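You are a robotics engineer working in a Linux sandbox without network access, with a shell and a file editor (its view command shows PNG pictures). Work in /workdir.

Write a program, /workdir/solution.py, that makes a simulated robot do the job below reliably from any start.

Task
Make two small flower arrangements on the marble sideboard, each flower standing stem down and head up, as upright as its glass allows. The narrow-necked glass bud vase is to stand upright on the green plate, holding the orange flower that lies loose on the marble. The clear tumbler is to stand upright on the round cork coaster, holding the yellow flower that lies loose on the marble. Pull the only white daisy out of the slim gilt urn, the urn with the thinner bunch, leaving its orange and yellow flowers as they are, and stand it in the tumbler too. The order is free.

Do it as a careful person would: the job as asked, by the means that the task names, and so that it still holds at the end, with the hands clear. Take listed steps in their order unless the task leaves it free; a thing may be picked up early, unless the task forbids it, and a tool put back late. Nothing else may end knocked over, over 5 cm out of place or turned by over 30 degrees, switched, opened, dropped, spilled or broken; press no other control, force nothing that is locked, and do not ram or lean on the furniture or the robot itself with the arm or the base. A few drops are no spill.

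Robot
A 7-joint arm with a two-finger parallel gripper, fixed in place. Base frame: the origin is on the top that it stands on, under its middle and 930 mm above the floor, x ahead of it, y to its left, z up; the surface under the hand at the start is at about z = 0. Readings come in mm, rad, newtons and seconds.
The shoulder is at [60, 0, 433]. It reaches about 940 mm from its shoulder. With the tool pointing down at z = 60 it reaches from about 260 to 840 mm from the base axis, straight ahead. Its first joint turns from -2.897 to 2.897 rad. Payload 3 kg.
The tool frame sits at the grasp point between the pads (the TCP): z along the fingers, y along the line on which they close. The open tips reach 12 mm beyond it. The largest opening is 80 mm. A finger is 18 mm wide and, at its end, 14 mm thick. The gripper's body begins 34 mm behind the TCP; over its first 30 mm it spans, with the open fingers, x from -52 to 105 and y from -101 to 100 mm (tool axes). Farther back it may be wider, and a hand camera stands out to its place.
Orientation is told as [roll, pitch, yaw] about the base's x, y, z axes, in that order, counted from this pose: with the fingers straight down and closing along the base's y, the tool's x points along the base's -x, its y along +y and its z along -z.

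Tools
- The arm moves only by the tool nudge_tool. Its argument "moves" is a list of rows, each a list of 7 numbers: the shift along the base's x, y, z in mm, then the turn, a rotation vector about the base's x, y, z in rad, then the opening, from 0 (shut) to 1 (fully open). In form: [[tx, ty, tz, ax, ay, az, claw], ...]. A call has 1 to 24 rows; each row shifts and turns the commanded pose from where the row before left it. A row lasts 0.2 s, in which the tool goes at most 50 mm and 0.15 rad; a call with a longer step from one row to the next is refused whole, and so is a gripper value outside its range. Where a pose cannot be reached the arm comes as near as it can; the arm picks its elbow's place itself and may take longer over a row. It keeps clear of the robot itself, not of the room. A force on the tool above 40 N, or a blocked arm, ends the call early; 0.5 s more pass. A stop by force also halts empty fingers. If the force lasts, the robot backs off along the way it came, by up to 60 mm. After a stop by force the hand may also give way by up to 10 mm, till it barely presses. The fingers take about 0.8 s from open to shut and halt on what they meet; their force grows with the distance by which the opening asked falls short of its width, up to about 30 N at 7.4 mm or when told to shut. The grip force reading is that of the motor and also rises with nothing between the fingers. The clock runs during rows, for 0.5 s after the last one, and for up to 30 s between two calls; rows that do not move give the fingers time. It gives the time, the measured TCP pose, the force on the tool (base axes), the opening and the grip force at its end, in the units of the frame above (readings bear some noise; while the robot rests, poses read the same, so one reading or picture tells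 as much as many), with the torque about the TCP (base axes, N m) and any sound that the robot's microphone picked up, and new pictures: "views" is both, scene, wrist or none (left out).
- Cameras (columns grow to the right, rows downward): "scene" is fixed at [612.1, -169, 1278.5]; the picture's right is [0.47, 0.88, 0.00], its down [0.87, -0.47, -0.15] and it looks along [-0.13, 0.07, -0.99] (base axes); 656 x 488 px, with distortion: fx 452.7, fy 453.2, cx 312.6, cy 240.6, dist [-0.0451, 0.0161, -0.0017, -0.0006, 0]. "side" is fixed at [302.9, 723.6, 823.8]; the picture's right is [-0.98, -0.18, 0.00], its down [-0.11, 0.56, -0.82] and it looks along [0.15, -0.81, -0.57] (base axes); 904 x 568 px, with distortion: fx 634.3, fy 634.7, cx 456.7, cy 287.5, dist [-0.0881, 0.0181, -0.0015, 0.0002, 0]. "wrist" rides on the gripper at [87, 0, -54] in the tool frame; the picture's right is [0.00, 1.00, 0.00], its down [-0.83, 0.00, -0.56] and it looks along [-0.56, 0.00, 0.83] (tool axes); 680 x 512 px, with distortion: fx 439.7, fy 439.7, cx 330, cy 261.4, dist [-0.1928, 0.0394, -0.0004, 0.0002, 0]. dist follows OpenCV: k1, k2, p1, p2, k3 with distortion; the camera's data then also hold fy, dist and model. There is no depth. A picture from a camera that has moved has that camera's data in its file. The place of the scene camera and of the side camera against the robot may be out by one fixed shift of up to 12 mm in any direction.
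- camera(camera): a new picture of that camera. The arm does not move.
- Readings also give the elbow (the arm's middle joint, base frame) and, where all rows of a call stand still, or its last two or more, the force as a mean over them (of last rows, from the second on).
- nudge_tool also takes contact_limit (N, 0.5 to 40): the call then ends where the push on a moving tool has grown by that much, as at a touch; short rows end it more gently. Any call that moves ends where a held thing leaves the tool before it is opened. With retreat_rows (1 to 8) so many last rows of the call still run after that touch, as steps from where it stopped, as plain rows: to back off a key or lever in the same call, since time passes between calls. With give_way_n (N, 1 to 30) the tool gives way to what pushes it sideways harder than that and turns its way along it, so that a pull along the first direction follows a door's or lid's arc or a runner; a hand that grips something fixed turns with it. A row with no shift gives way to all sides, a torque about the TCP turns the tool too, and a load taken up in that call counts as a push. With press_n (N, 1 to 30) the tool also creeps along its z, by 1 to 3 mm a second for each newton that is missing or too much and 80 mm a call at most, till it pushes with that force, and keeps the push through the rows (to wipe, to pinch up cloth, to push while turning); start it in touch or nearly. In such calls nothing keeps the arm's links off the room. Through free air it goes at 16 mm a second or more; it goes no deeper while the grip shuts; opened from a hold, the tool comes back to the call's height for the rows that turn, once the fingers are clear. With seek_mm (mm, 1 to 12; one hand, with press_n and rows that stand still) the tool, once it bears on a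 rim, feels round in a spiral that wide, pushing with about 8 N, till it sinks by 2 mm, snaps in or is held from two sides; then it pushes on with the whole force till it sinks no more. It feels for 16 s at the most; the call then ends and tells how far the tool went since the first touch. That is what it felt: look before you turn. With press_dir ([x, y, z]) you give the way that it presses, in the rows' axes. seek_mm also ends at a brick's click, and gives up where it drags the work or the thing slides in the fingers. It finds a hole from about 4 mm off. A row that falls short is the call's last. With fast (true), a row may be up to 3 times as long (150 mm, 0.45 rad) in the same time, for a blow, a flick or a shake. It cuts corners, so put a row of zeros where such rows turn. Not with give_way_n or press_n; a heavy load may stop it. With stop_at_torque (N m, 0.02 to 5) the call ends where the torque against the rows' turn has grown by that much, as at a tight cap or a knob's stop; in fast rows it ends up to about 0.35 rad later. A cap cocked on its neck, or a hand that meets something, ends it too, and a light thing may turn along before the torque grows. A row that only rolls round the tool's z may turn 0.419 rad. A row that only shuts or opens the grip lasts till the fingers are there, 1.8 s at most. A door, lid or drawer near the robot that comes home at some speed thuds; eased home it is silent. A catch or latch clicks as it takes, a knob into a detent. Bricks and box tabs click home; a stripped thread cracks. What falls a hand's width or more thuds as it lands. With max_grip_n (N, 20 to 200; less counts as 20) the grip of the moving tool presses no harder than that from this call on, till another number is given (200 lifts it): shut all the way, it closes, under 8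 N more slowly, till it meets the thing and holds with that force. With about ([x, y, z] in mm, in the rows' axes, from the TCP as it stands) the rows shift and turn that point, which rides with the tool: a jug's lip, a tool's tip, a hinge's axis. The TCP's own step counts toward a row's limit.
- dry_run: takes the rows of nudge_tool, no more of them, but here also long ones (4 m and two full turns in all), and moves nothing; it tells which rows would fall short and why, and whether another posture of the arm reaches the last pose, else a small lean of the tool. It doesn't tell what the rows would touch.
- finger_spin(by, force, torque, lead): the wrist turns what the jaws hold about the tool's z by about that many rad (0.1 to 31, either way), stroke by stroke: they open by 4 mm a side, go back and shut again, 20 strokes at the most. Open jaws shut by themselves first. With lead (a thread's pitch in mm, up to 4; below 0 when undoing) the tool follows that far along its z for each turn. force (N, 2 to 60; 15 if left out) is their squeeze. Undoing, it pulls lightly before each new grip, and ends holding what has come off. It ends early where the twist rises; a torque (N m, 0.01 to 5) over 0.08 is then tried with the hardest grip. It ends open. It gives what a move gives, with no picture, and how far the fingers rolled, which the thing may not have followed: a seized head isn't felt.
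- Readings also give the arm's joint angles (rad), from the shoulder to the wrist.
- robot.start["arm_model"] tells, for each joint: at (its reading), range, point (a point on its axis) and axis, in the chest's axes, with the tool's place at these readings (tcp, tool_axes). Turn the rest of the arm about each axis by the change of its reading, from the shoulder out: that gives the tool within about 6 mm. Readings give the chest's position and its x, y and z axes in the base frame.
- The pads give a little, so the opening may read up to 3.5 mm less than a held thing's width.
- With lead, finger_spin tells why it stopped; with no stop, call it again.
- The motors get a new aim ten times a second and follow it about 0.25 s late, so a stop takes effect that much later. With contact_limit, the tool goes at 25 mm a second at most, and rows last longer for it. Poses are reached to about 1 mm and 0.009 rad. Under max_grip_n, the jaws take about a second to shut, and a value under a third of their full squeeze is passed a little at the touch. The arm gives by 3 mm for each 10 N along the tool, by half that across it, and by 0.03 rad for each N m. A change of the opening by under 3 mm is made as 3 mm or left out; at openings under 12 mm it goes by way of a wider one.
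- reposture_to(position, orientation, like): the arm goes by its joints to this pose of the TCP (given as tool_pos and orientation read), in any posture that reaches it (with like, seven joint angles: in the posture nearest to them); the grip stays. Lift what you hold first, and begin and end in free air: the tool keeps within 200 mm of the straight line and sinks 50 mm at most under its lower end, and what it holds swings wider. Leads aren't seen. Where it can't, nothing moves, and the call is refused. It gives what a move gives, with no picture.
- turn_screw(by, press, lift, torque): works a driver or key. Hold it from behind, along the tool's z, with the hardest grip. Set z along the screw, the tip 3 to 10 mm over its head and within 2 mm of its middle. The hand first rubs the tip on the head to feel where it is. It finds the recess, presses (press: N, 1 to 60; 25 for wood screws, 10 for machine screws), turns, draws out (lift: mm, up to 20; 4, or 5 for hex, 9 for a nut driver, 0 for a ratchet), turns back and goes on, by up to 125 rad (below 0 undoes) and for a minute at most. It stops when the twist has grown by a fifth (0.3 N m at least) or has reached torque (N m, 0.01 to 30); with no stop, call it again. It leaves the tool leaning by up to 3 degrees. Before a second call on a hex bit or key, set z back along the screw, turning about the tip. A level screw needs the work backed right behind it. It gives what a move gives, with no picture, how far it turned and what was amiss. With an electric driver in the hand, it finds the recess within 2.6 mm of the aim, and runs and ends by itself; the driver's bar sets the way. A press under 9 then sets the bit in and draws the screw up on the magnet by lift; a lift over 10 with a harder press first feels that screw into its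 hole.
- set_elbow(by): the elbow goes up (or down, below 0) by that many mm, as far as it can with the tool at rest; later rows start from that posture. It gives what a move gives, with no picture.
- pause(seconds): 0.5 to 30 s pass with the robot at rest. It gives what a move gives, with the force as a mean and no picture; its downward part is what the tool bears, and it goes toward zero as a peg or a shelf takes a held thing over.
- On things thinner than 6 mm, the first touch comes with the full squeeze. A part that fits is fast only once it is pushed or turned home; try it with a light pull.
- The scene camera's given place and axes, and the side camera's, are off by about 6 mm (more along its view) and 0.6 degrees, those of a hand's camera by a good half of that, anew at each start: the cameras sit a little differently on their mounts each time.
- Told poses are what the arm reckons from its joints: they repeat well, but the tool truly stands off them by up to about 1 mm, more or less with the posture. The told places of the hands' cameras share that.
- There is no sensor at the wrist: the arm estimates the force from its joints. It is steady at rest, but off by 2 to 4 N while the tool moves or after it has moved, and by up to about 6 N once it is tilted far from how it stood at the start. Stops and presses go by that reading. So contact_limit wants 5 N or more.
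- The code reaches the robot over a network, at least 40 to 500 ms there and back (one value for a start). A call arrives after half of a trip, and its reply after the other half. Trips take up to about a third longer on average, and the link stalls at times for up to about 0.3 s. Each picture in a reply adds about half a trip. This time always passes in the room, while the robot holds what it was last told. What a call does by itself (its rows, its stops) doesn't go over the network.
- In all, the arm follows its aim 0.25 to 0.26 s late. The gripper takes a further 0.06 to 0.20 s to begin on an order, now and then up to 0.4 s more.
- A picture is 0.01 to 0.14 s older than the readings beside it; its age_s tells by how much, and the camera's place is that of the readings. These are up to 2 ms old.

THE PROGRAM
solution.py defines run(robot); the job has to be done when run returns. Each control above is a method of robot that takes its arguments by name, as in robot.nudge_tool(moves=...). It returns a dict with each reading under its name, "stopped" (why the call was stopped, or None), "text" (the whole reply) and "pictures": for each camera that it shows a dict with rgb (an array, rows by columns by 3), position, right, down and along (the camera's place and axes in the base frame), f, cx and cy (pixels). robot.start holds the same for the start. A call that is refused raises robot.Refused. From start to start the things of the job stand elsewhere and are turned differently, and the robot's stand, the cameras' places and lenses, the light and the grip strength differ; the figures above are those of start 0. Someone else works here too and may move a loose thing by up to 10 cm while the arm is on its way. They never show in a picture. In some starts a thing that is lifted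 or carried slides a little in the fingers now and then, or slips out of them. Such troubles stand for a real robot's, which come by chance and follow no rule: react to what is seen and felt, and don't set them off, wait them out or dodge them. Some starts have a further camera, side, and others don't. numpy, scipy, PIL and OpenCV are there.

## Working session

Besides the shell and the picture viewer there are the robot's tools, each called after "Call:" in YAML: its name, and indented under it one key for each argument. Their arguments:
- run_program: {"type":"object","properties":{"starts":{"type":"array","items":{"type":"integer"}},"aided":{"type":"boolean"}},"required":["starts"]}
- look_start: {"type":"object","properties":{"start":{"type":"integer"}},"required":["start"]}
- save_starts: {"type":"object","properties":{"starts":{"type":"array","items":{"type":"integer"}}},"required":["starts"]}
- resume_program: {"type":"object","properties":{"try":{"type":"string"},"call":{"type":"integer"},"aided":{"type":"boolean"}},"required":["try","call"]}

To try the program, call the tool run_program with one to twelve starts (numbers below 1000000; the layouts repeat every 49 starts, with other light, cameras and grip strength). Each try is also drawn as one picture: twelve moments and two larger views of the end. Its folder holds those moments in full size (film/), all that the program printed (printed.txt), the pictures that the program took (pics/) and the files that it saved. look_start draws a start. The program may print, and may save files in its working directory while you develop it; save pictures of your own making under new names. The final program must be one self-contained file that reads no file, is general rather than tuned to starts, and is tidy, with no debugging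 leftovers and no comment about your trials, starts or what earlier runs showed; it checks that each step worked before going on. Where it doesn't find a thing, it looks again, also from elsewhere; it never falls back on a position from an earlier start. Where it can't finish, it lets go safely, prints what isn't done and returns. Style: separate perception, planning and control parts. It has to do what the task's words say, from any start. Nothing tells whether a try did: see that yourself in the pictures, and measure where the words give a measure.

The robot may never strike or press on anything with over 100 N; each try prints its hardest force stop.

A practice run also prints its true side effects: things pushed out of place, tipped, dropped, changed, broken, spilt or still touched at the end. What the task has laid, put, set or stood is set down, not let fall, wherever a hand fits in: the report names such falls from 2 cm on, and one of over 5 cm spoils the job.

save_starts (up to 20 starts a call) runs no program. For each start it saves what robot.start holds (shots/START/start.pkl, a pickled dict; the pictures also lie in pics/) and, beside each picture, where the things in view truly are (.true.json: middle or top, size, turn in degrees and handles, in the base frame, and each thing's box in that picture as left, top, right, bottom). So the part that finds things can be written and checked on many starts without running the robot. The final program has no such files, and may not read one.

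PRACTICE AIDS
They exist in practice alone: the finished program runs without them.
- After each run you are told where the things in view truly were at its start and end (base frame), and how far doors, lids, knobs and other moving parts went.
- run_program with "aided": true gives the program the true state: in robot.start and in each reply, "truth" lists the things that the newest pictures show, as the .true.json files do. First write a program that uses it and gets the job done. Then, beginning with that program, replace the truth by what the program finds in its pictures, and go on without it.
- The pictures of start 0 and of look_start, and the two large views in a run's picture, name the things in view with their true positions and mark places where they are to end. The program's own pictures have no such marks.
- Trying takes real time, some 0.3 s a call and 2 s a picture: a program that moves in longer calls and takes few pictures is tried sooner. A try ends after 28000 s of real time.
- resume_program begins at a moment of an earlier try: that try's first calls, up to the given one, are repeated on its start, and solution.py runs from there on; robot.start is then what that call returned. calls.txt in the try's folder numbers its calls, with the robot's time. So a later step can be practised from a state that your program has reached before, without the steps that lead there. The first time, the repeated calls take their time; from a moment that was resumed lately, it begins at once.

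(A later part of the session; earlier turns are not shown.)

```bash
cd /workdir; ls; wc -l src/*; cat src/00_head.py src/10_geometry.py src/15_things.py src/20_camera.py
```

```text
base.py
carve.npz
dev.py
feas.py
kin_test.py
mont.py
pics
runs
shots
solution.py
src
start0
summ.py
summ2.py
t.py
truelay.py
v
x
   16 src/00_head.py
  116 src/10_geometry.py
  129 src/15_things.py
   51 src/20_camera.py
  112 src/30_arm.py
  144 src/32_room.py
  210 src/34_search.py
  240 src/36_moves.py
   57 src/40_control.py
 1075 total
"""Makes two small flower arrangements on a marble sideboard.

The parts, in order: geometry, the things and their sizes, perception (pictures
to places), planning (places to motions), control (motions to robot calls) and
the job itself, which looks, acts and checks step by step.
"""

import heapq
from dataclasses import dataclass, field

import cv2
import numpy as np
from scipy import ndimage, optimize
from scipy.spatial.transform import Rotation


# =============================================================================
# Geometry (mm and rad, base frame; a pose is a 4 x 4 matrix)
# =============================================================================

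UP = np.array([0.0, 0.0, 1.0])
TOOL_DOWN = np.diag([-1.0, 1.0, -1.0])


def unit(v):
    v = np.asarray(v, float)
    return v / np.maximum(np.linalg.norm(v, axis=-1, keepdims=True), 1e-12)


def norm(v):
    return float(np.linalg.norm(v))


def at_height(p, z):
    return np.array([p[0], p[1], z], float)


def level_gap(a, b):
    return float(np.hypot(a[0] - b[0], a[1] - b[1]))


def heading(angle):
    return np.array([np.cos(angle), np.sin(angle), 0.0])


def leaning(azimuth, tilt):
    """The downward direction, tilted towards an azimuth."""
    return heading(azimuth) * np.sin(tilt) - UP * np.cos(tilt)


def bearing(v):
    return float(np.arctan2(v[1], v[0]))


def wrap(angle):
    return (angle + np.pi) % (2 * np.pi) - np.pi


def angle_between(a, b):
    return float(np.arccos(np.clip(unit(a) @ unit(b), -1, 1)))


def turn(axis, angle):
    return Rotation.from_rotvec(unit(axis) * angle).as_matrix()


def turn_between(a, b):
    """The shortest turn that takes direction a to direction b."""
    return turn(np.cross(a, b), angle_between(a, b))


def rotvec(matrix):
    return Rotation.from_matrix(matrix).as_rotvec()


def make_pose(axes, position):
    pose = np.eye(4)
    pose[:3, :3] = axes
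    pose[:3, 3] = position
    return pose


def tool_axes(along, closing):
    """Tool axes with the fingers along one direction, closing as near as may be along another."""
    z = unit(along)
    y = unit(closing - (closing @ z) * z)
    return np.column_stack([np.cross(y, z), y, z])


def shifted(pose, shift):
    return make_pose(pose[:3, :3], pose[:3, 3] + shift)


def turned_about(pose, matrix, pivot):
    return make_pose(matrix @ pose[:3, :3], pivot + matrix @ (pose[:3, 3] - pivot))


def to_base(pose, points):
    return np.asarray(points, float) @ pose[:3, :3].T + pose[:3, 3]


def to_local(pose, points):
    return (np.asarray(points, float) - pose[:3, 3]) @ pose[:3, :3]


def blend(a, b, part):
    step = Rotation.from_rotvec(rotvec(b[:3, :3] @ a[:3, :3].T) * part).as_matrix()
    return make_pose(step @ a[:3, :3], a[:3, 3] + part * (b[:3, 3] - a[:3, 3]))


def pose_gap(a, b):
    return norm(b[:3, 3] - a[:3, 3]), norm(rotvec(b[:3, :3] @ a[:3, :3].T))


def poses_between(a, b, step_mm, step_rad):
    distance, angle = pose_gap(a, b)
    count = max(1, int(np.ceil(max(distance / step_mm, angle / step_rad))))
    return [blend(a, b, (k + 1) / count) for k in range(count)]


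def circle_points(centre, radius, count):
    angles = np.linspace(0, 2 * np.pi, count, endpoint=False)
    return centre + radius * np.column_stack([np.cos(angles), np.sin(angles), np.zeros(count)])


def nearest_to_rays(origins, directions):
    """The point that lies nearest to some rays, and its greatest distance from one."""
    across = [np.eye(3) - np.outer(d, d) for d in unit(directions)]
    point = np.linalg.lstsq(sum(across), sum(m @ o for m, o in zip(across, origins)), rcond=None)[0]
    return point, max(norm(m @ (point - o)) for m, o in zip(across, origins))


# =============================================================================
# The things and their sizes
# =============================================================================

@dataclass(frozen=True)
class Round:
    """A round thing, known in pictures by the circle of its upper edge."""
    name: str
    radius: float
    height: float
    floor: float    # height of the face that it carries things on
    rings: tuple    # its outline, as rings: inner, outer, low, high, rounding


@dataclass(frozen=True)
class Urn:
    name: str
    bunch_radius: float
    bunch_height: float
    rings: tuple


@dataclass(frozen=True)
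class Kind:
    """A kind of flower. Lengths run along the stem from its tip."""
    name: str
    length: float   # to the middle of the head
    knee: float     # to the bend in the stem
    bend: float
    hold: float     # to where the fingers take it


VASE = Round('bud vase', 11.3, 150.0, 12.0, ((0, 15, 0, 68, 20), (0, 0, 60, 138, 14)))
TUMBLER = Round('tumbler', 39.0, 92.0, 12.0, ((0, 38, 0, 90, 3),))
PLATE = Round('green plate', 100.0, 19.0, 6.0, ((0, 96, 0, 4, 3), (75, 97, 0, 17, 3)))
COASTER = Round('cork coaster', 50.0, 6.0, 6.0, ((0, 48, 0, 4, 2),))
SUPPORT = {VASE: PLATE, TUMBLER: COASTER}
TUMBLER_TAPER = 0.06

SLIM_URN = Urn('slim urn', 140.0, 325.0, ((0, 72, 0, 100, 5), (0, 70, 120, 240, 30),
                                          (0, 108, 290, 300, 36), (116, 116, 330, 366, 31)))
FULL_URN = Urn('full urn', 178.0, 330.0, ((0, 72, 0, 100, 5), (0, 80, 130, 240, 35), (0, 0, 330, 330, 182)))
HOLDER_FLOOR, HOLDER_TOP, BUNCH_TOP = 184.0, 236.0, 397.0

ORANGE = Kind('orange flower', 222.0, 120.0, 0.0, 172.0)
YELLOW = Kind('yellow flower', 222.0, 120.0, 0.0, 172.0)
DAISY = Kind('white daisy', 262.0, 120.0, 0.218, 208.0)
GLASS_FOR = {DAISY: TUMBLER, YELLOW: TUMBLER, ORANGE: VASE}
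STEM_RADIUS, HEAD_RADIUS = 2.5, 33.0
LEAF_DEPTH = 30.0       # the leaves begin this far below the middle of a head
RESTING_HEAD = 22.5     # the middle of a lying flower's head above the marble
MIRROR_FRAME = 62.0     # how far the mirror's frame stands out from the wall


@dataclass
class Flower:
    """A flower's frame has its origin at the tip, z up the stem and x the way that the stem bends."""
    kind: Kind
    frame: np.ndarray

    @classmethod
    def pointing(cls, kind, tip, axis, bend_way):
        return cls(kind, make_pose(tool_axes(axis, np.cross(axis, bend_way)), tip))

    @property
    def tip(self):
        return self.frame[:3, 3]

    @property
    def axis(self):
        return self.frame[:3, 2]

    @property
    def upper_axis(self):
        return self.axis * np.cos(self.kind.bend) + self.frame[:3, 0] * np.sin(self.kind.bend)

    @property
    def head(self):
        return self.at(self.kind.length)

    def at(self, distance):
        lower = np.minimum(distance, self.kind.knee)
        return self.tip + np.multiply.outer(lower, self.axis) + np.multiply.outer(distance - lower, self.upper_axis)

    def moved(self, pose):
        return Flower(self.kind, pose @ self.frame)

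    def in_frame(self, pose):
        return self.moved(np.linalg.inv(pose))


@dataclass
class Marble:
    """The sideboard's top: a strip between the wall and the front edge."""
    outward: np.ndarray
    back: float
    front: float

    def holds(self, points, margin=0.0):
        depth = np.asarray(points) @ self.outward
        return (depth > self.back + margin) & (depth < self.front - margin)


@dataclass
class Layout:
    """Where things are believed to be. A place is the middle of a thing's foot."""
    marble: Marble = None
    urns: dict = field(default_factory=dict)
    places: dict = field(default_factory=dict)
    flowers: dict = field(default_factory=dict)

    def ground(self, point):
        """The height at which a glass would stand at a point."""
        for support in SUPPORT.values():
            if support in self.places and level_gap(point, self.places[support]) < support.radius:
                return support.floor
        return 0.0

    def holder_of(self, flower):
        """The glass or urn that a flower stands in, if any."""
        if flower.axis[2] > 0.5:
            for glass in SUPPORT:
                if glass in self.places and level_gap(flower.tip, self.places[glass]) < 36 and flower.tip[2] < 50:
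                    return glass
            if level_gap(flower.tip, self.urns[SLIM_URN]) < 60 and flower.tip[2] < HOLDER_TOP:
                return SLIM_URN
        return None


# =============================================================================
# Perception: pictures
# =============================================================================

class View:
    """A picture with its camera."""

    def __init__(self, picture):
        self.rgb = np.ascontiguousarray(np.asarray(picture['rgb'])[:, :, :3], np.uint8)
        self.eye = np.array(picture['position'], float)
        self.axes = Rotation.from_matrix(
            np.column_stack([picture['right'], picture['down'], picture['along']])).as_matrix()
        self.focal = np.array([picture['f'], picture.get('fy', picture['f'])], float)
        self.middle = np.array([picture['cx'], picture['cy']], float)
        self.dist = np.array(picture.get('dist', np.zeros(5)), float)
        self.size = np.array(self.rgb.shape[1::-1])

    def distort(self, flat):
        k1, k2, p1, p2, k3 = self.dist
        x, y = flat[..., 0], flat[..., 1]
        r2 = x * x + y * y
        gain = 1 + r2 * (k1 + r2 * (k2 + r2 * k3))
        return np.stack([x * gain + 2 * p1 * x * y + p2 * (r2 + 2 * x * x),
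                         y * gain + 2 * p2 * x * y + p1 * (r2 + 2 * y * y)], axis=-1)

    def project(self, points):
        """Pixels (column, row) of points; those behind the camera fall far outside."""
        local = (np.asarray(points, float) - self.eye) @ self.axes
        flat = np.clip(local[..., :2] / np.maximum(local[..., 2:], 1e-3), -3, 3)
        return np.where(local[..., 2:] > 1, self.distort(flat) * self.focal + self.middle, -1e3)

    def rays(self, pixels):
        target = (np.asarray(pixels, float) - self.middle) / self.focal
        flat = target.copy()
        for _ in range(20):
            flat += target - self.distort(flat)
        return unit(np.concatenate([flat, np.ones_like(flat[..., :1])], axis=-1)) @ self.axes.T

    def on_level(self, pixels, z):
        """Where the rays of pixels meet the level plane at height z."""
        rays = self.rays(pixels)
        return self.eye + rays * (z - self.eye[2]) / np.minimum(rays[..., 2:], -1e-3)

    def shows(self, points, border=2):
        pixels = self.project(points)
        return np.all((pixels > border) & (pixels < self.size - 1 - border), axis=-1)

    def mm_per_pixel(self, point):
        return norm(point - self.eye) / self.focal[0]
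```

```bash
cd /workdir; cat src/30_arm.py src/32_room.py src/34_search.py
```

```text
# =============================================================================
# Planning: the arm's kinematics
# =============================================================================

SHOULDER = np.array([60.0, 0.0, 433.0])
UPPER_ARM, ELBOW_OFFSET, FOREARM, WRIST_OFFSET, HAND_LENGTH = 316.0, 82.5, 384.0, 88.0, 207.0
JOINT_LOW = np.array([-2.862, -1.727, -2.862, 0.105, -2.862, -0.575, -3.647])
JOINT_HIGH = np.array([2.862, 1.727, 2.862, 3.036, 2.862, 3.124, 2.076])
QUARTER = np.array([[1.0, 0, 0], [0, 0, -1], [0, 1, 0]])
LINK_TWIST = [np.eye(3), QUARTER.T, QUARTER, QUARTER, QUARTER.T, QUARTER, QUARTER]
LINK_SHIFT = np.array([SHOULDER, [0, 0, 0], [0, -UPPER_ARM, 0], [ELBOW_OFFSET, 0, 0],
                       [-ELBOW_OFFSET, FOREARM, 0], [0, 0, 0], [WRIST_OFFSET, -HAND_LENGTH, 0]])
JOINT_SIGN = np.array([1, 1, 1, -1, 1, -1, 1.0])
JOINT_ZERO = np.array([0, 0, 0, 0, 0, np.pi, np.pi])


def about_z(angles):
    out = np.zeros(np.shape(angles) + (3, 3))
    out[..., 0, 0] = out[..., 1, 1] = np.cos(angles)
    out[..., 1, 0] = np.sin(angles)
    out[..., 0, 1] = -out[..., 1, 0]
    out[..., 2, 2] = 1
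    return out


def link_frames(joints):
    """Axes (n, 7, 3, 3) and origins (n, 7, 3) of the links; the last link is the tool."""
    spins = about_z(np.atleast_2d(joints) * JOINT_SIGN + JOINT_ZERO)
    axes, origins = np.empty_like(spins), np.empty(spins.shape[:3])
    frame, origin = np.eye(3), np.zeros(3)
    for k in range(7):
        origin = origin + frame @ LINK_SHIFT[k]
        frame = frame @ LINK_TWIST[k] @ spins[:, k]
        axes[:, k], origins[:, k] = frame, origin
    return axes, origins


def tool_pose(joints):
    axes, origins = link_frames(joints)
    return make_pose(axes[0, 6], origins[0, 6])


def joint_margin(joints):
    return np.minimum(joints - JOINT_LOW, JOINT_HIGH - joints).min(axis=-1)


def elbow_angle(span):
    """The fourth joint's angle that puts the wrist so far from the shoulder, and whether there is one."""
    upper, fore = np.hypot(UPPER_ARM, ELBOW_OFFSET), np.hypot(FOREARM, ELBOW_OFFSET)
    cos_bend = (span ** 2 - upper ** 2 - fore ** 2) / (2 * upper * fore)
    straight = np.arctan2(ELBOW_OFFSET, UPPER_ARM) + np.arctan2(ELBOW_OFFSET, FOREARM)
    return straight + np.arccos(np.clip(cos_bend, -1, 1)), np.abs(cos_bend) < 1


def greatest_bend(pose):
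    """The fourth joint's greatest angle at a tool pose: the less, the more stretched the arm."""
    x, y, z = to_local(pose, SHOULDER)
    return float(elbow_angle(np.hypot(np.hypot(x, y) - WRIST_OFFSET, z + HAND_LENGTH))[0])


def postures(pose, margin=0.1, step=0.12):
    """Joint angles (n, 7) that reach a tool pose, sampled over the last joint's range."""
    q7 = np.tile(np.arange(JOINT_LOW[6] + margin, JOINT_HIGH[6] - margin, step), 2)
    branch = np.repeat([1.0, -1.0], len(q7) // 2)
    frame6 = pose[:3, :3] @ about_z(-q7 - np.pi) @ QUARTER.T
    back = SHOULDER - (pose[:3, 3] - frame6 @ LINK_SHIFT[6])
    q4, within_reach = elbow_angle(np.linalg.norm(back, axis=1))
    vx = UPPER_ARM * np.sin(q4) + ELBOW_OFFSET * (1 - np.cos(q4))
    vy = -UPPER_ARM * np.cos(q4) - ELBOW_OFFSET * np.sin(q4) - FOREARM
    local = np.einsum('nij,ni->nj', frame6, back)
    sin5 = local[:, 2] / vx
    q5 = np.arctan2(sin5, branch * np.sqrt(np.maximum(1 - sin5 ** 2, 0)))
    spin6 = np.arctan2(vy, vx * np.cos(q5)) - np.arctan2(local[:, 1], local[:, 0])
    q6 = wrap(np.pi - spin6 - 1.3) + 1.3
    frame3 = frame6 @ about_z(-spin6) @ QUARTER.T @ about_z(-q5) @ QUARTER @ about_z(q4) @ QUARTER.T
    q1 = np.arctan2(frame3[:, 1, 2], frame3[:, 0, 2])
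    q2 = np.arccos(np.clip(frame3[:, 2, 2], -1, 1))
    q3 = np.arctan2(frame3[:, 2, 1], -frame3[:, 2, 0])
    exists = within_reach & (np.abs(sin5) < 1)
    forward = np.column_stack([q1, q2, q3, q4, q5, q6, q7])[exists]
    backward = np.column_stack([wrap(q1 + np.pi), -q2, wrap(q3 + np.pi), q4, q5, q6, q7])[exists]
    found = np.vstack([forward, backward])
    return found[joint_margin(found) > margin]


def jacobians(axes, origins):
    """How the tool moves (in m) and turns for each joint: (n, 6, 7)."""
    spin = axes[:, :, :, 2] * JOINT_SIGN[:, None]
    move = np.cross(spin, origins[:, 6:7] - origins) / 1000
    return np.concatenate([move, spin], axis=2).transpose(0, 2, 1)


def follow(joints, poses):
    """Postures (steps, n, 7) that follow tool poses with least joint motion, and the worst miss in mm."""
    joints = np.atleast_2d(joints).copy()
    track, worst = [], np.zeros(len(joints))
    for pose in poses:
        for attempt in range(4):
            axes, origins = link_frames(joints)
            twist = 0.5 * np.cross(axes[:, 6].transpose(0, 2, 1), pose[:3, :3].T).sum(1)
            error = np.hstack([(pose[:3, 3] - origins[:, 6]) / 1000, twist])
            miss = np.linalg.norm(error * [1000, 1000, 1000, 200, 200, 200], axis=1)
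            if attempt == 3 or miss.max() < 0.3:
                break
            jac = jacobians(axes, origins)
            gain = np.linalg.solve(jac @ jac.transpose(0, 2, 1) + 2e-4 * np.eye(6), error[:, :, None])
            joints = joints + np.clip((jac.transpose(0, 2, 1) @ gain)[:, :, 0], -0.3, 0.3)
        worst = np.maximum(worst, miss)
        track.append(joints)
    return np.array(track), worst


# =============================================================================
# Planning: clearance
# =============================================================================

# Balls that cover the arm: link, centre in the link's frame, radius.
ARM_BALLS = np.array([
    (0, 0, -65, 0, 66), (1, 0, 0, 65, 66), (1, 0, -60, 30, 66), (1, 0, -130, 0, 64), (1, 0, -190, 0, 62),
    (2, 0, 0, -80, 62), (2, 35, 25, -40, 62), (2, 82, 55, 0, 64),
    (3, 0, 0, 55, 64), (3, -40, 45, 25, 62), (3, -82, 100, 0, 62),
    (4, 0, 0, -235, 62), (4, 0, 30, -190, 56), (4, 0, 65, -145, 44), (4, 0, 85, -100, 38), (4, 0, 88, -55, 40),
    (4, 0, 80, 0, 58), (4, 0, 35, 0, 54),
    (5, 0, 0, 5, 54), (5, 45, 12, 0, 54), (5, 88, 38, 0, 52), (5, 88, -15, 0, 50)], float)
ARM_LINKS = ARM_BALLS[:, 0].astype(int)
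TRUNK_BALLS, LIMB_BALLS, WRIST_BALLS = slice(0, 5), slice(0, 16), slice(13, None)

# Balls that cover the gripper's body and its camera, in the tool frame.
PALM_BALLS = np.array(
    [(0, y, -52, 21) for y in np.linspace(-84, 84, 7)] + [(0, y, -84, 28) for y in np.linspace(-78, 78, 5)]
    + [(-36, 0, -60, 27), (92, 0, -65, 22), (56, 0, -82, 13), (0, 0, -135, 48), (0, -62, -128, 32), (0, 75, -112, 22)])
FULL_OPENING = 80.0
PAD_MIDDLE = 3.0    # the middle of the pads lies this far beyond the TCP
NO_LOAD = np.zeros((0, 4))

# The robot's own stand, foot and camera pole.
STAND_MIDDLE, STAND_HALF = np.array([-22.0, 42.0, 0.0]), np.array([175.0, 175.0, 102.0])
POLE_AT, POLE_RADIUS = np.array([-150.0, 170.0]), 30.0
FOOT_BALLS = np.array([(25, 0, 150, 115), (60, 0, 240, 70), (60, 0, 310, 68), (60, 0, 380, 66)], float)
CEILING = 1120.0


class Hand:
    """The gripper at some opening, with what it holds, as balls in the tool frame."""

    def __init__(self, opening=FULL_OPENING, load=NO_LOAD, near_top=False):
        half = opening / 2
        fingers = [(0, side * (half + 7), 3, 11.5) for side in (1, -1)]
        fingers += [(0, side * (half + 15), -18, 15) for side in (1, -1)]
        self.balls = np.vstack([PALM_BALLS, fingers, load])
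        self.top_slack = np.zeros(len(self.balls))
        self.top_slack[len(PALM_BALLS):] = 25.0 if near_top else 0.0


class Room:
    """What the arm must keep off: rings about upright axes, rods, the marble and the wall."""

    def __init__(self, rings=(), rods=(), wall=None):
        self.rings = np.array(rings, np.float32).reshape(-1, 7)   # x, y, inner, outer, low, high, rounding
        self.rods = np.array(rods, np.float32).reshape(-1, 7)     # one end, other end, radius
        self.wall = wall                                          # normal into the room, offset

    def distance(self, points):
        """From points to the nearest thing that stands on the marble or behind it."""
        points = np.asarray(points, np.float32)
        x, y, z = (points[..., k, None] for k in range(3))
        nearest = CEILING - points[..., 2]
        if self.wall is not None:
            nearest = np.minimum(nearest, points @ self.wall[0] - self.wall[1])
        if len(self.rings):
            cx, cy, inner, outer, low, high, rounding = self.rings.T
            out = np.sqrt((x - cx) ** 2 + (y - cy) ** 2)
            side = np.maximum(np.where(inner > 0, inner, -outer) - out, out - outer)
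            over = np.maximum(low - z, z - high)
            gap = np.sqrt(np.maximum(side, 0) ** 2 + np.maximum(over, 0) ** 2) + np.minimum(np.maximum(side, over), 0)
            nearest = np.minimum(nearest, (gap - rounding).min(axis=-1))
        if len(self.rods):
            ax, ay, az, bx, by, bz, radius = self.rods.T
            x, y, z, bx, by, bz = x - ax, y - ay, z - az, bx - ax, by - ay, bz - az
            part = np.clip((x * bx + y * by + z * bz) / (bx * bx + by * by + bz * bz + 1e-6), 0, 1)
            gap = np.sqrt((x - part * bx) ** 2 + (y - part * by) ** 2 + (z - part * bz) ** 2)
            nearest = np.minimum(nearest, (gap - radius).min(axis=-1))
        return nearest


def stand_distance(points):
    beyond = np.abs(points - STAND_MIDDLE) - STAND_HALF
    box = np.linalg.norm(np.maximum(beyond, 0), axis=-1) + np.minimum(beyond.max(-1), 0)
    return np.minimum(box, np.linalg.norm(points[..., :2] - POLE_AT, axis=-1) - POLE_RADIUS)


def ball_gap(centres, radii, other_centres, other_radii):
    """The least gap between two sets of balls, for each of n postures."""
    squared = ((centres ** 2).sum(-1)[:, :, None] + (other_centres ** 2).sum(-1)[:, None, :]
               - 2 * centres @ other_centres.transpose(0, 2, 1))
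    return (np.sqrt(np.maximum(squared, 0)) - radii[:, None] - other_radii).min(axis=(1, 2))


def hand_clearance(centres, room, hand):
    free = np.minimum(np.minimum(room.distance(centres), stand_distance(centres)), centres[..., 2] + hand.top_slack)
    return (free - hand.balls[:, 3]).min(axis=-1)


def ball_centres(joints, hand):
    """Where the balls of the arm and those of the hand are, for each posture."""
    axes, origins = link_frames(joints)
    arm = origins[:, ARM_LINKS] + np.einsum('nkij,kj->nki', axes[:, ARM_LINKS], ARM_BALLS[:, 1:4])
    return arm, origins[:, 6:7] + hand.balls[:, :3] @ axes[:, 6].transpose(0, 2, 1)


def clearance(joints, room, hand):
    """The free space in mm round the arm and round the hand, for each posture."""
    arm, tool = ball_centres(joints, hand)
    radii, foot = ARM_BALLS[:, 4], FOOT_BALLS[None, :, :3]
    arm_free = (np.minimum(np.minimum(room.distance(arm), stand_distance(arm)), arm[..., 2]) - radii).min(axis=1)
    arm_free = np.minimum.reduce([
        arm_free, ball_gap(arm[:, WRIST_BALLS], radii[WRIST_BALLS], arm[:, TRUNK_BALLS], radii[TRUNK_BALLS]),
        ball_gap(arm[:, WRIST_BALLS], radii[WRIST_BALLS], foot, FOOT_BALLS[:, 3])])
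    hand_free = np.minimum.reduce([
        hand_clearance(tool, room, hand), ball_gap(tool, hand.balls[:, 3], foot, FOOT_BALLS[:, 3]),
        ball_gap(tool, hand.balls[:, 3], arm[:, LIMB_BALLS], radii[LIMB_BALLS] - 12)])
    return arm_free, hand_free


def room_of(layout, without=()):
    """The obstacles of a layout, but for the named things."""
    rings, rods = [], []
    for thing, place in [*layout.urns.items(), *layout.places.items()]:
        if thing not in without:
            rings += [(place[0], place[1], inner, outer, low + place[2], high + place[2], rounding)
                      for inner, outer, low, high, rounding in thing.rings]
    for kind, flower in layout.flowers.items():
        if kind not in without:
            knee = flower.at(kind.knee)
            rods += [(*flower.tip, *knee, STEM_RADIUS), (*knee, *flower.head, STEM_RADIUS),
                     (*flower.head, *flower.head, HEAD_RADIUS - 5)]
    wall = layout.marble and (layout.marble.outward, layout.marble.back + MIRROR_FRAME)
    return Room(rings, rods, wall)


def glass_load(glass, foot, pose):
    """Balls, in the frame of a tool pose, that cover a glass with its foot at some place."""
    if glass is VASE:
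        balls = [(foot + UP * z, r) for z, r in ((55, 36), (100, 18))]
        balls += [(p, 14) for p in circle_points(foot + UP * 13, 22, 6)]
    else:
        balls = [(p, 19) for z in (18, 72) for p in circle_points(foot + UP * z, 23, 7)]
    return np.array([(*to_local(pose, centre), radius) for centre, radius in balls])


def flower_load(held, beyond=0.0):
    """Balls that cover a flower given in the tool frame, from some distance along its stem on."""
    stem = held.at(np.arange(beyond + 3, held.kind.hold - 10, 14.0))
    return np.vstack([np.column_stack([stem, np.full(len(stem), 3.0)]), [*held.head, HEAD_RADIUS - 8]])


# =============================================================================
# Planning: choosing a posture and a way to it
# =============================================================================

@dataclass
class Leg:
    """A straight move of the tool to a pose."""
    pose: np.ndarray
    room: Room
    hand: Hand


@dataclass
class Manoeuvre:
    """Straight moves that begin at the first leg's pose; cost tells how unwelcome it is."""
    legs: list
    cost: float = 0.0
    note: object = None
    joints: np.ndarray = None       # the posture to begin in, once chosen
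    last_joints: np.ndarray = None

    @property
    def poses(self):
        return [leg.pose for leg in self.legs]


LEAST_ARM_GAP, LEAST_HAND_GAP, LEAST_JOINT_MARGIN, LEAST_BEND = 12.0, 3.0, 0.08, 0.68
GOOD_ENOUGH = 0.2
JOINT_WEIGHT = np.array([1.0, 1.0, 0.8, 0.8, 0.5, 0.5, 0.3])


def tightness(gap, wanted, least):
    """A cost that grows as a gap falls below the wanted one, and is infinite below the least."""
    return np.where(gap < least, np.inf, (np.maximum(wanted - gap, 0) / (wanted - least)) ** 2)


def hand_cost(gap):
    return 4 * tightness(gap, 30.0, LEAST_HAND_GAP)


def stretch_cost(bend):
    return 3 * tightness(bend, 1.1, LEAST_BEND)


def posture_cost(track, room, hand):
    """The worst costs along a track (steps, n, 7): of the arm, the hand, the joints' ends and the stretch."""
    arm_gap, hand_gap = (gap.reshape(track.shape[:2]).min(0) for gap in clearance(track.reshape(-1, 7), room, hand))
    return np.array([4 * tightness(arm_gap, 55.0, LEAST_ARM_GAP), hand_cost(hand_gap),
                     3 * tightness(joint_margin(track).min(0), 0.4, LEAST_JOINT_MARGIN),
                     stretch_cost(track[..., 3].min(0))])


def rehearse(legs, joints, budget):
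    """The cost of the legs from each of some postures, and the postures at their end.

    A posture is given up as soon as it costs more than its budget.
    """
    worst = posture_cost(joints[None], legs[0].room, legs[0].hand)
    last = joints.copy()
    for before, leg in zip(legs, legs[1:]):
        alive = np.flatnonzero(worst.sum(0) < budget)
        if not len(alive):
            break
        track, miss = follow(last[alive], poses_between(before.pose, leg.pose, 25.0, 0.15))
        worst[:, alive] = np.maximum(worst[:, alive], posture_cost(track, leg.room, leg.hand))
        worst[0, alive[miss > 1.5]] = np.inf
        last[alive] = track[-1]
    return np.where(worst.sum(0) < budget, worst.sum(0), np.inf), last


def least_cost(manoeuvre):
    """A lower bound on a manoeuvre's cost, from the poses of the hand alone."""
    cost = manoeuvre.cost + float(stretch_cost(min(greatest_bend(pose) for pose in manoeuvre.poses)))
    if not np.isfinite(cost):
        return cost
    gap = min(hand_clearance(to_base(leg.pose, leg.hand.balls[:, :3]), leg.room, leg.hand) for leg in manoeuvre.legs)
    return cost + float(hand_cost(gap))


def ranked(manoeuvres, now, count=1, stay=False):
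    """The cheapest manoeuvres that the arm can do, each with its posture; with stay, from the posture now.

    The search ends when no manoeuvre that is left can be markedly cheaper.
    """
    queue = [(m.cost, False, k) for k, m in enumerate(manoeuvres)]
    heapq.heapify(queue)
    best = []
    while queue:
        bound, bounded, k = heapq.heappop(queue)
        limit = best[count - 1].cost if len(best) >= count else np.inf
        if not bound < limit - GOOD_ENOUGH:
            break
        option = manoeuvres[k]
        if not bounded:
            heapq.heappush(queue, (least_cost(option), True, k))
            continue
        joints = now[None] if stay else postures(option.legs[0].pose)
        if not len(joints):
            continue
        cost = option.cost + 0.25 * np.linalg.norm((joints - now) * JOINT_WEIGHT, axis=1)
        cost += 0 if stay else 0.1 * joints[:, 2] ** 2
        effort, last = rehearse(option.legs, joints, limit - cost)
        pick = int(np.argmin(cost + effort))
        if np.isfinite(effort[pick]):
            best.append(Manoeuvre(option.legs, (cost + effort)[pick], option.note, joints[pick], last[pick]))
            best.sort(key=lambda m: m.cost)
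    return best[:count]


def cheapest(manoeuvres, now, stay=False):
    return next(iter(ranked(manoeuvres, now, 1, stay)), None)


class Transit:
    """Finds a free way between two postures, as a list of postures joined by straight joint motions."""

    def __init__(self, start, goal, room, hand, margin, marble=None):
        self.ends, self.room, self.hand, self.margin, self.marble = np.array([start, goal]), room, hand, margin, marble
        self.end_gaps = self.gaps(self.ends)
        self.random = np.random.default_rng(1)

    def gaps(self, joints):
        arm_gap, hand_gap = clearance(joints, self.room, self.hand)
        gap = np.minimum(arm_gap - 10, hand_gap)
        if self.marble is not None:
            over_marble = self.marble.front - link_frames(joints)[1][:, 6] @ self.marble.outward
            gap = np.minimum(gap, over_marble)
        return gap

    def free(self, joints):
        """Near the two ends the way may be as tight as they are."""
        away = np.linalg.norm((joints[:, None] - self.ends) * JOINT_WEIGHT, axis=2)
        return self.gaps(joints) >= np.minimum(self.margin, (self.end_gaps - 1.5 + 30 * away).min(axis=1))

    def reach(self, a, b):
        """How far the straight way from a to b is free: the posture there, and whether it is b."""
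        count = int(np.linalg.norm((b - a) * JOINT_WEIGHT) / 0.03) + 2
        steps = np.linspace(a, b, count)
        blocked = np.flatnonzero(~self.free(steps))
        return (b, True) if not len(blocked) else (steps[max(blocked[0] - 2, 0)], False)

    def grow(self, tree, target):
        nodes, parents = tree
        near = int(np.argmin((((np.array(nodes) - target) * JOINT_WEIGHT) ** 2).sum(1)))
        node, arrived = self.reach(nodes[near], target)
        if arrived or norm(node - nodes[near]) > 0.04:
            nodes.append(node)
            parents.append(near)
            return node, arrived
        return None, False

    def sample(self, tree):
        if self.random.random() < 0.5:
            around = tree[0][self.random.integers(len(tree[0]))]
        else:
            around = self.ends[0] + self.random.random() * (self.ends[1] - self.ends[0])
        spread = self.random.choice([0.15, 0.3, 0.6])
        return np.clip(around + self.random.normal(size=7) * spread / JOINT_WEIGHT, JOINT_LOW + 0.15, JOINT_HIGH - 0.15)

    def shorten(self, path):
        for _ in range(60):
            if len(path) == 2:
                break
            i, j = sorted(self.random.choice(len(path) - 1, 2, replace=False))
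            a = path[i] + self.random.random() * (path[i + 1] - path[i])
            b = path[j] + self.random.random() * (path[j + 1] - path[j])
            if self.reach(a, b)[1]:
                path = path[:i + 1] + [a, b] + path[j + 1:]
        short, i = [path[0]], 0
        while i < len(path) - 1:
            i = next((j for j in range(len(path) - 1, i + 1, -1) if self.reach(path[i], path[j])[1]), i + 1)
            short.append(path[i])
        return short

    def find(self, tries):
        if self.reach(*self.ends)[1]:
            return list(self.ends)
        trees = [([end], [-1]) for end in self.ends]
        for k in range(tries):
            node, _ = self.grow(trees[k % 2], self.sample(trees[k % 2]))
            if node is not None and self.grow(trees[1 - k % 2], node)[1]:
                halves = []
                for nodes, parents in trees:
                    half, index = [], len(nodes) - 1
                    while index >= 0:
                        half.append(nodes[index])
                        index = parents[index]
                    halves.append(half)
                return self.shorten(halves[0][::-1] + halves[1][1:])
        return None


def find_way(start, goal, room, hand, marble=None):
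    """A way with as wide a berth as can be had; given the marble, it keeps the hand above it if it can."""
    for margin, keep_over, tries in ((35.0, marble, 400), (20.0, marble, 600), (20.0, None, 600), (8.0, None, 1500)):
        way = Transit(start, goal, room, hand, margin, keep_over).find(tries)
        if way is not None:
            return way
    return None


def short_hops(way):
    """Splits a way into hops in which the tool stays near a straight line."""
    hops = []
    for a, b in zip(way, way[1:]):
        count = int(np.ceil(max(np.abs((b - a) * JOINT_WEIGHT).max() / 0.6, 1e-6)))
        hops += list(np.linspace(a, b, count + 1)[1:])
    return hops
```

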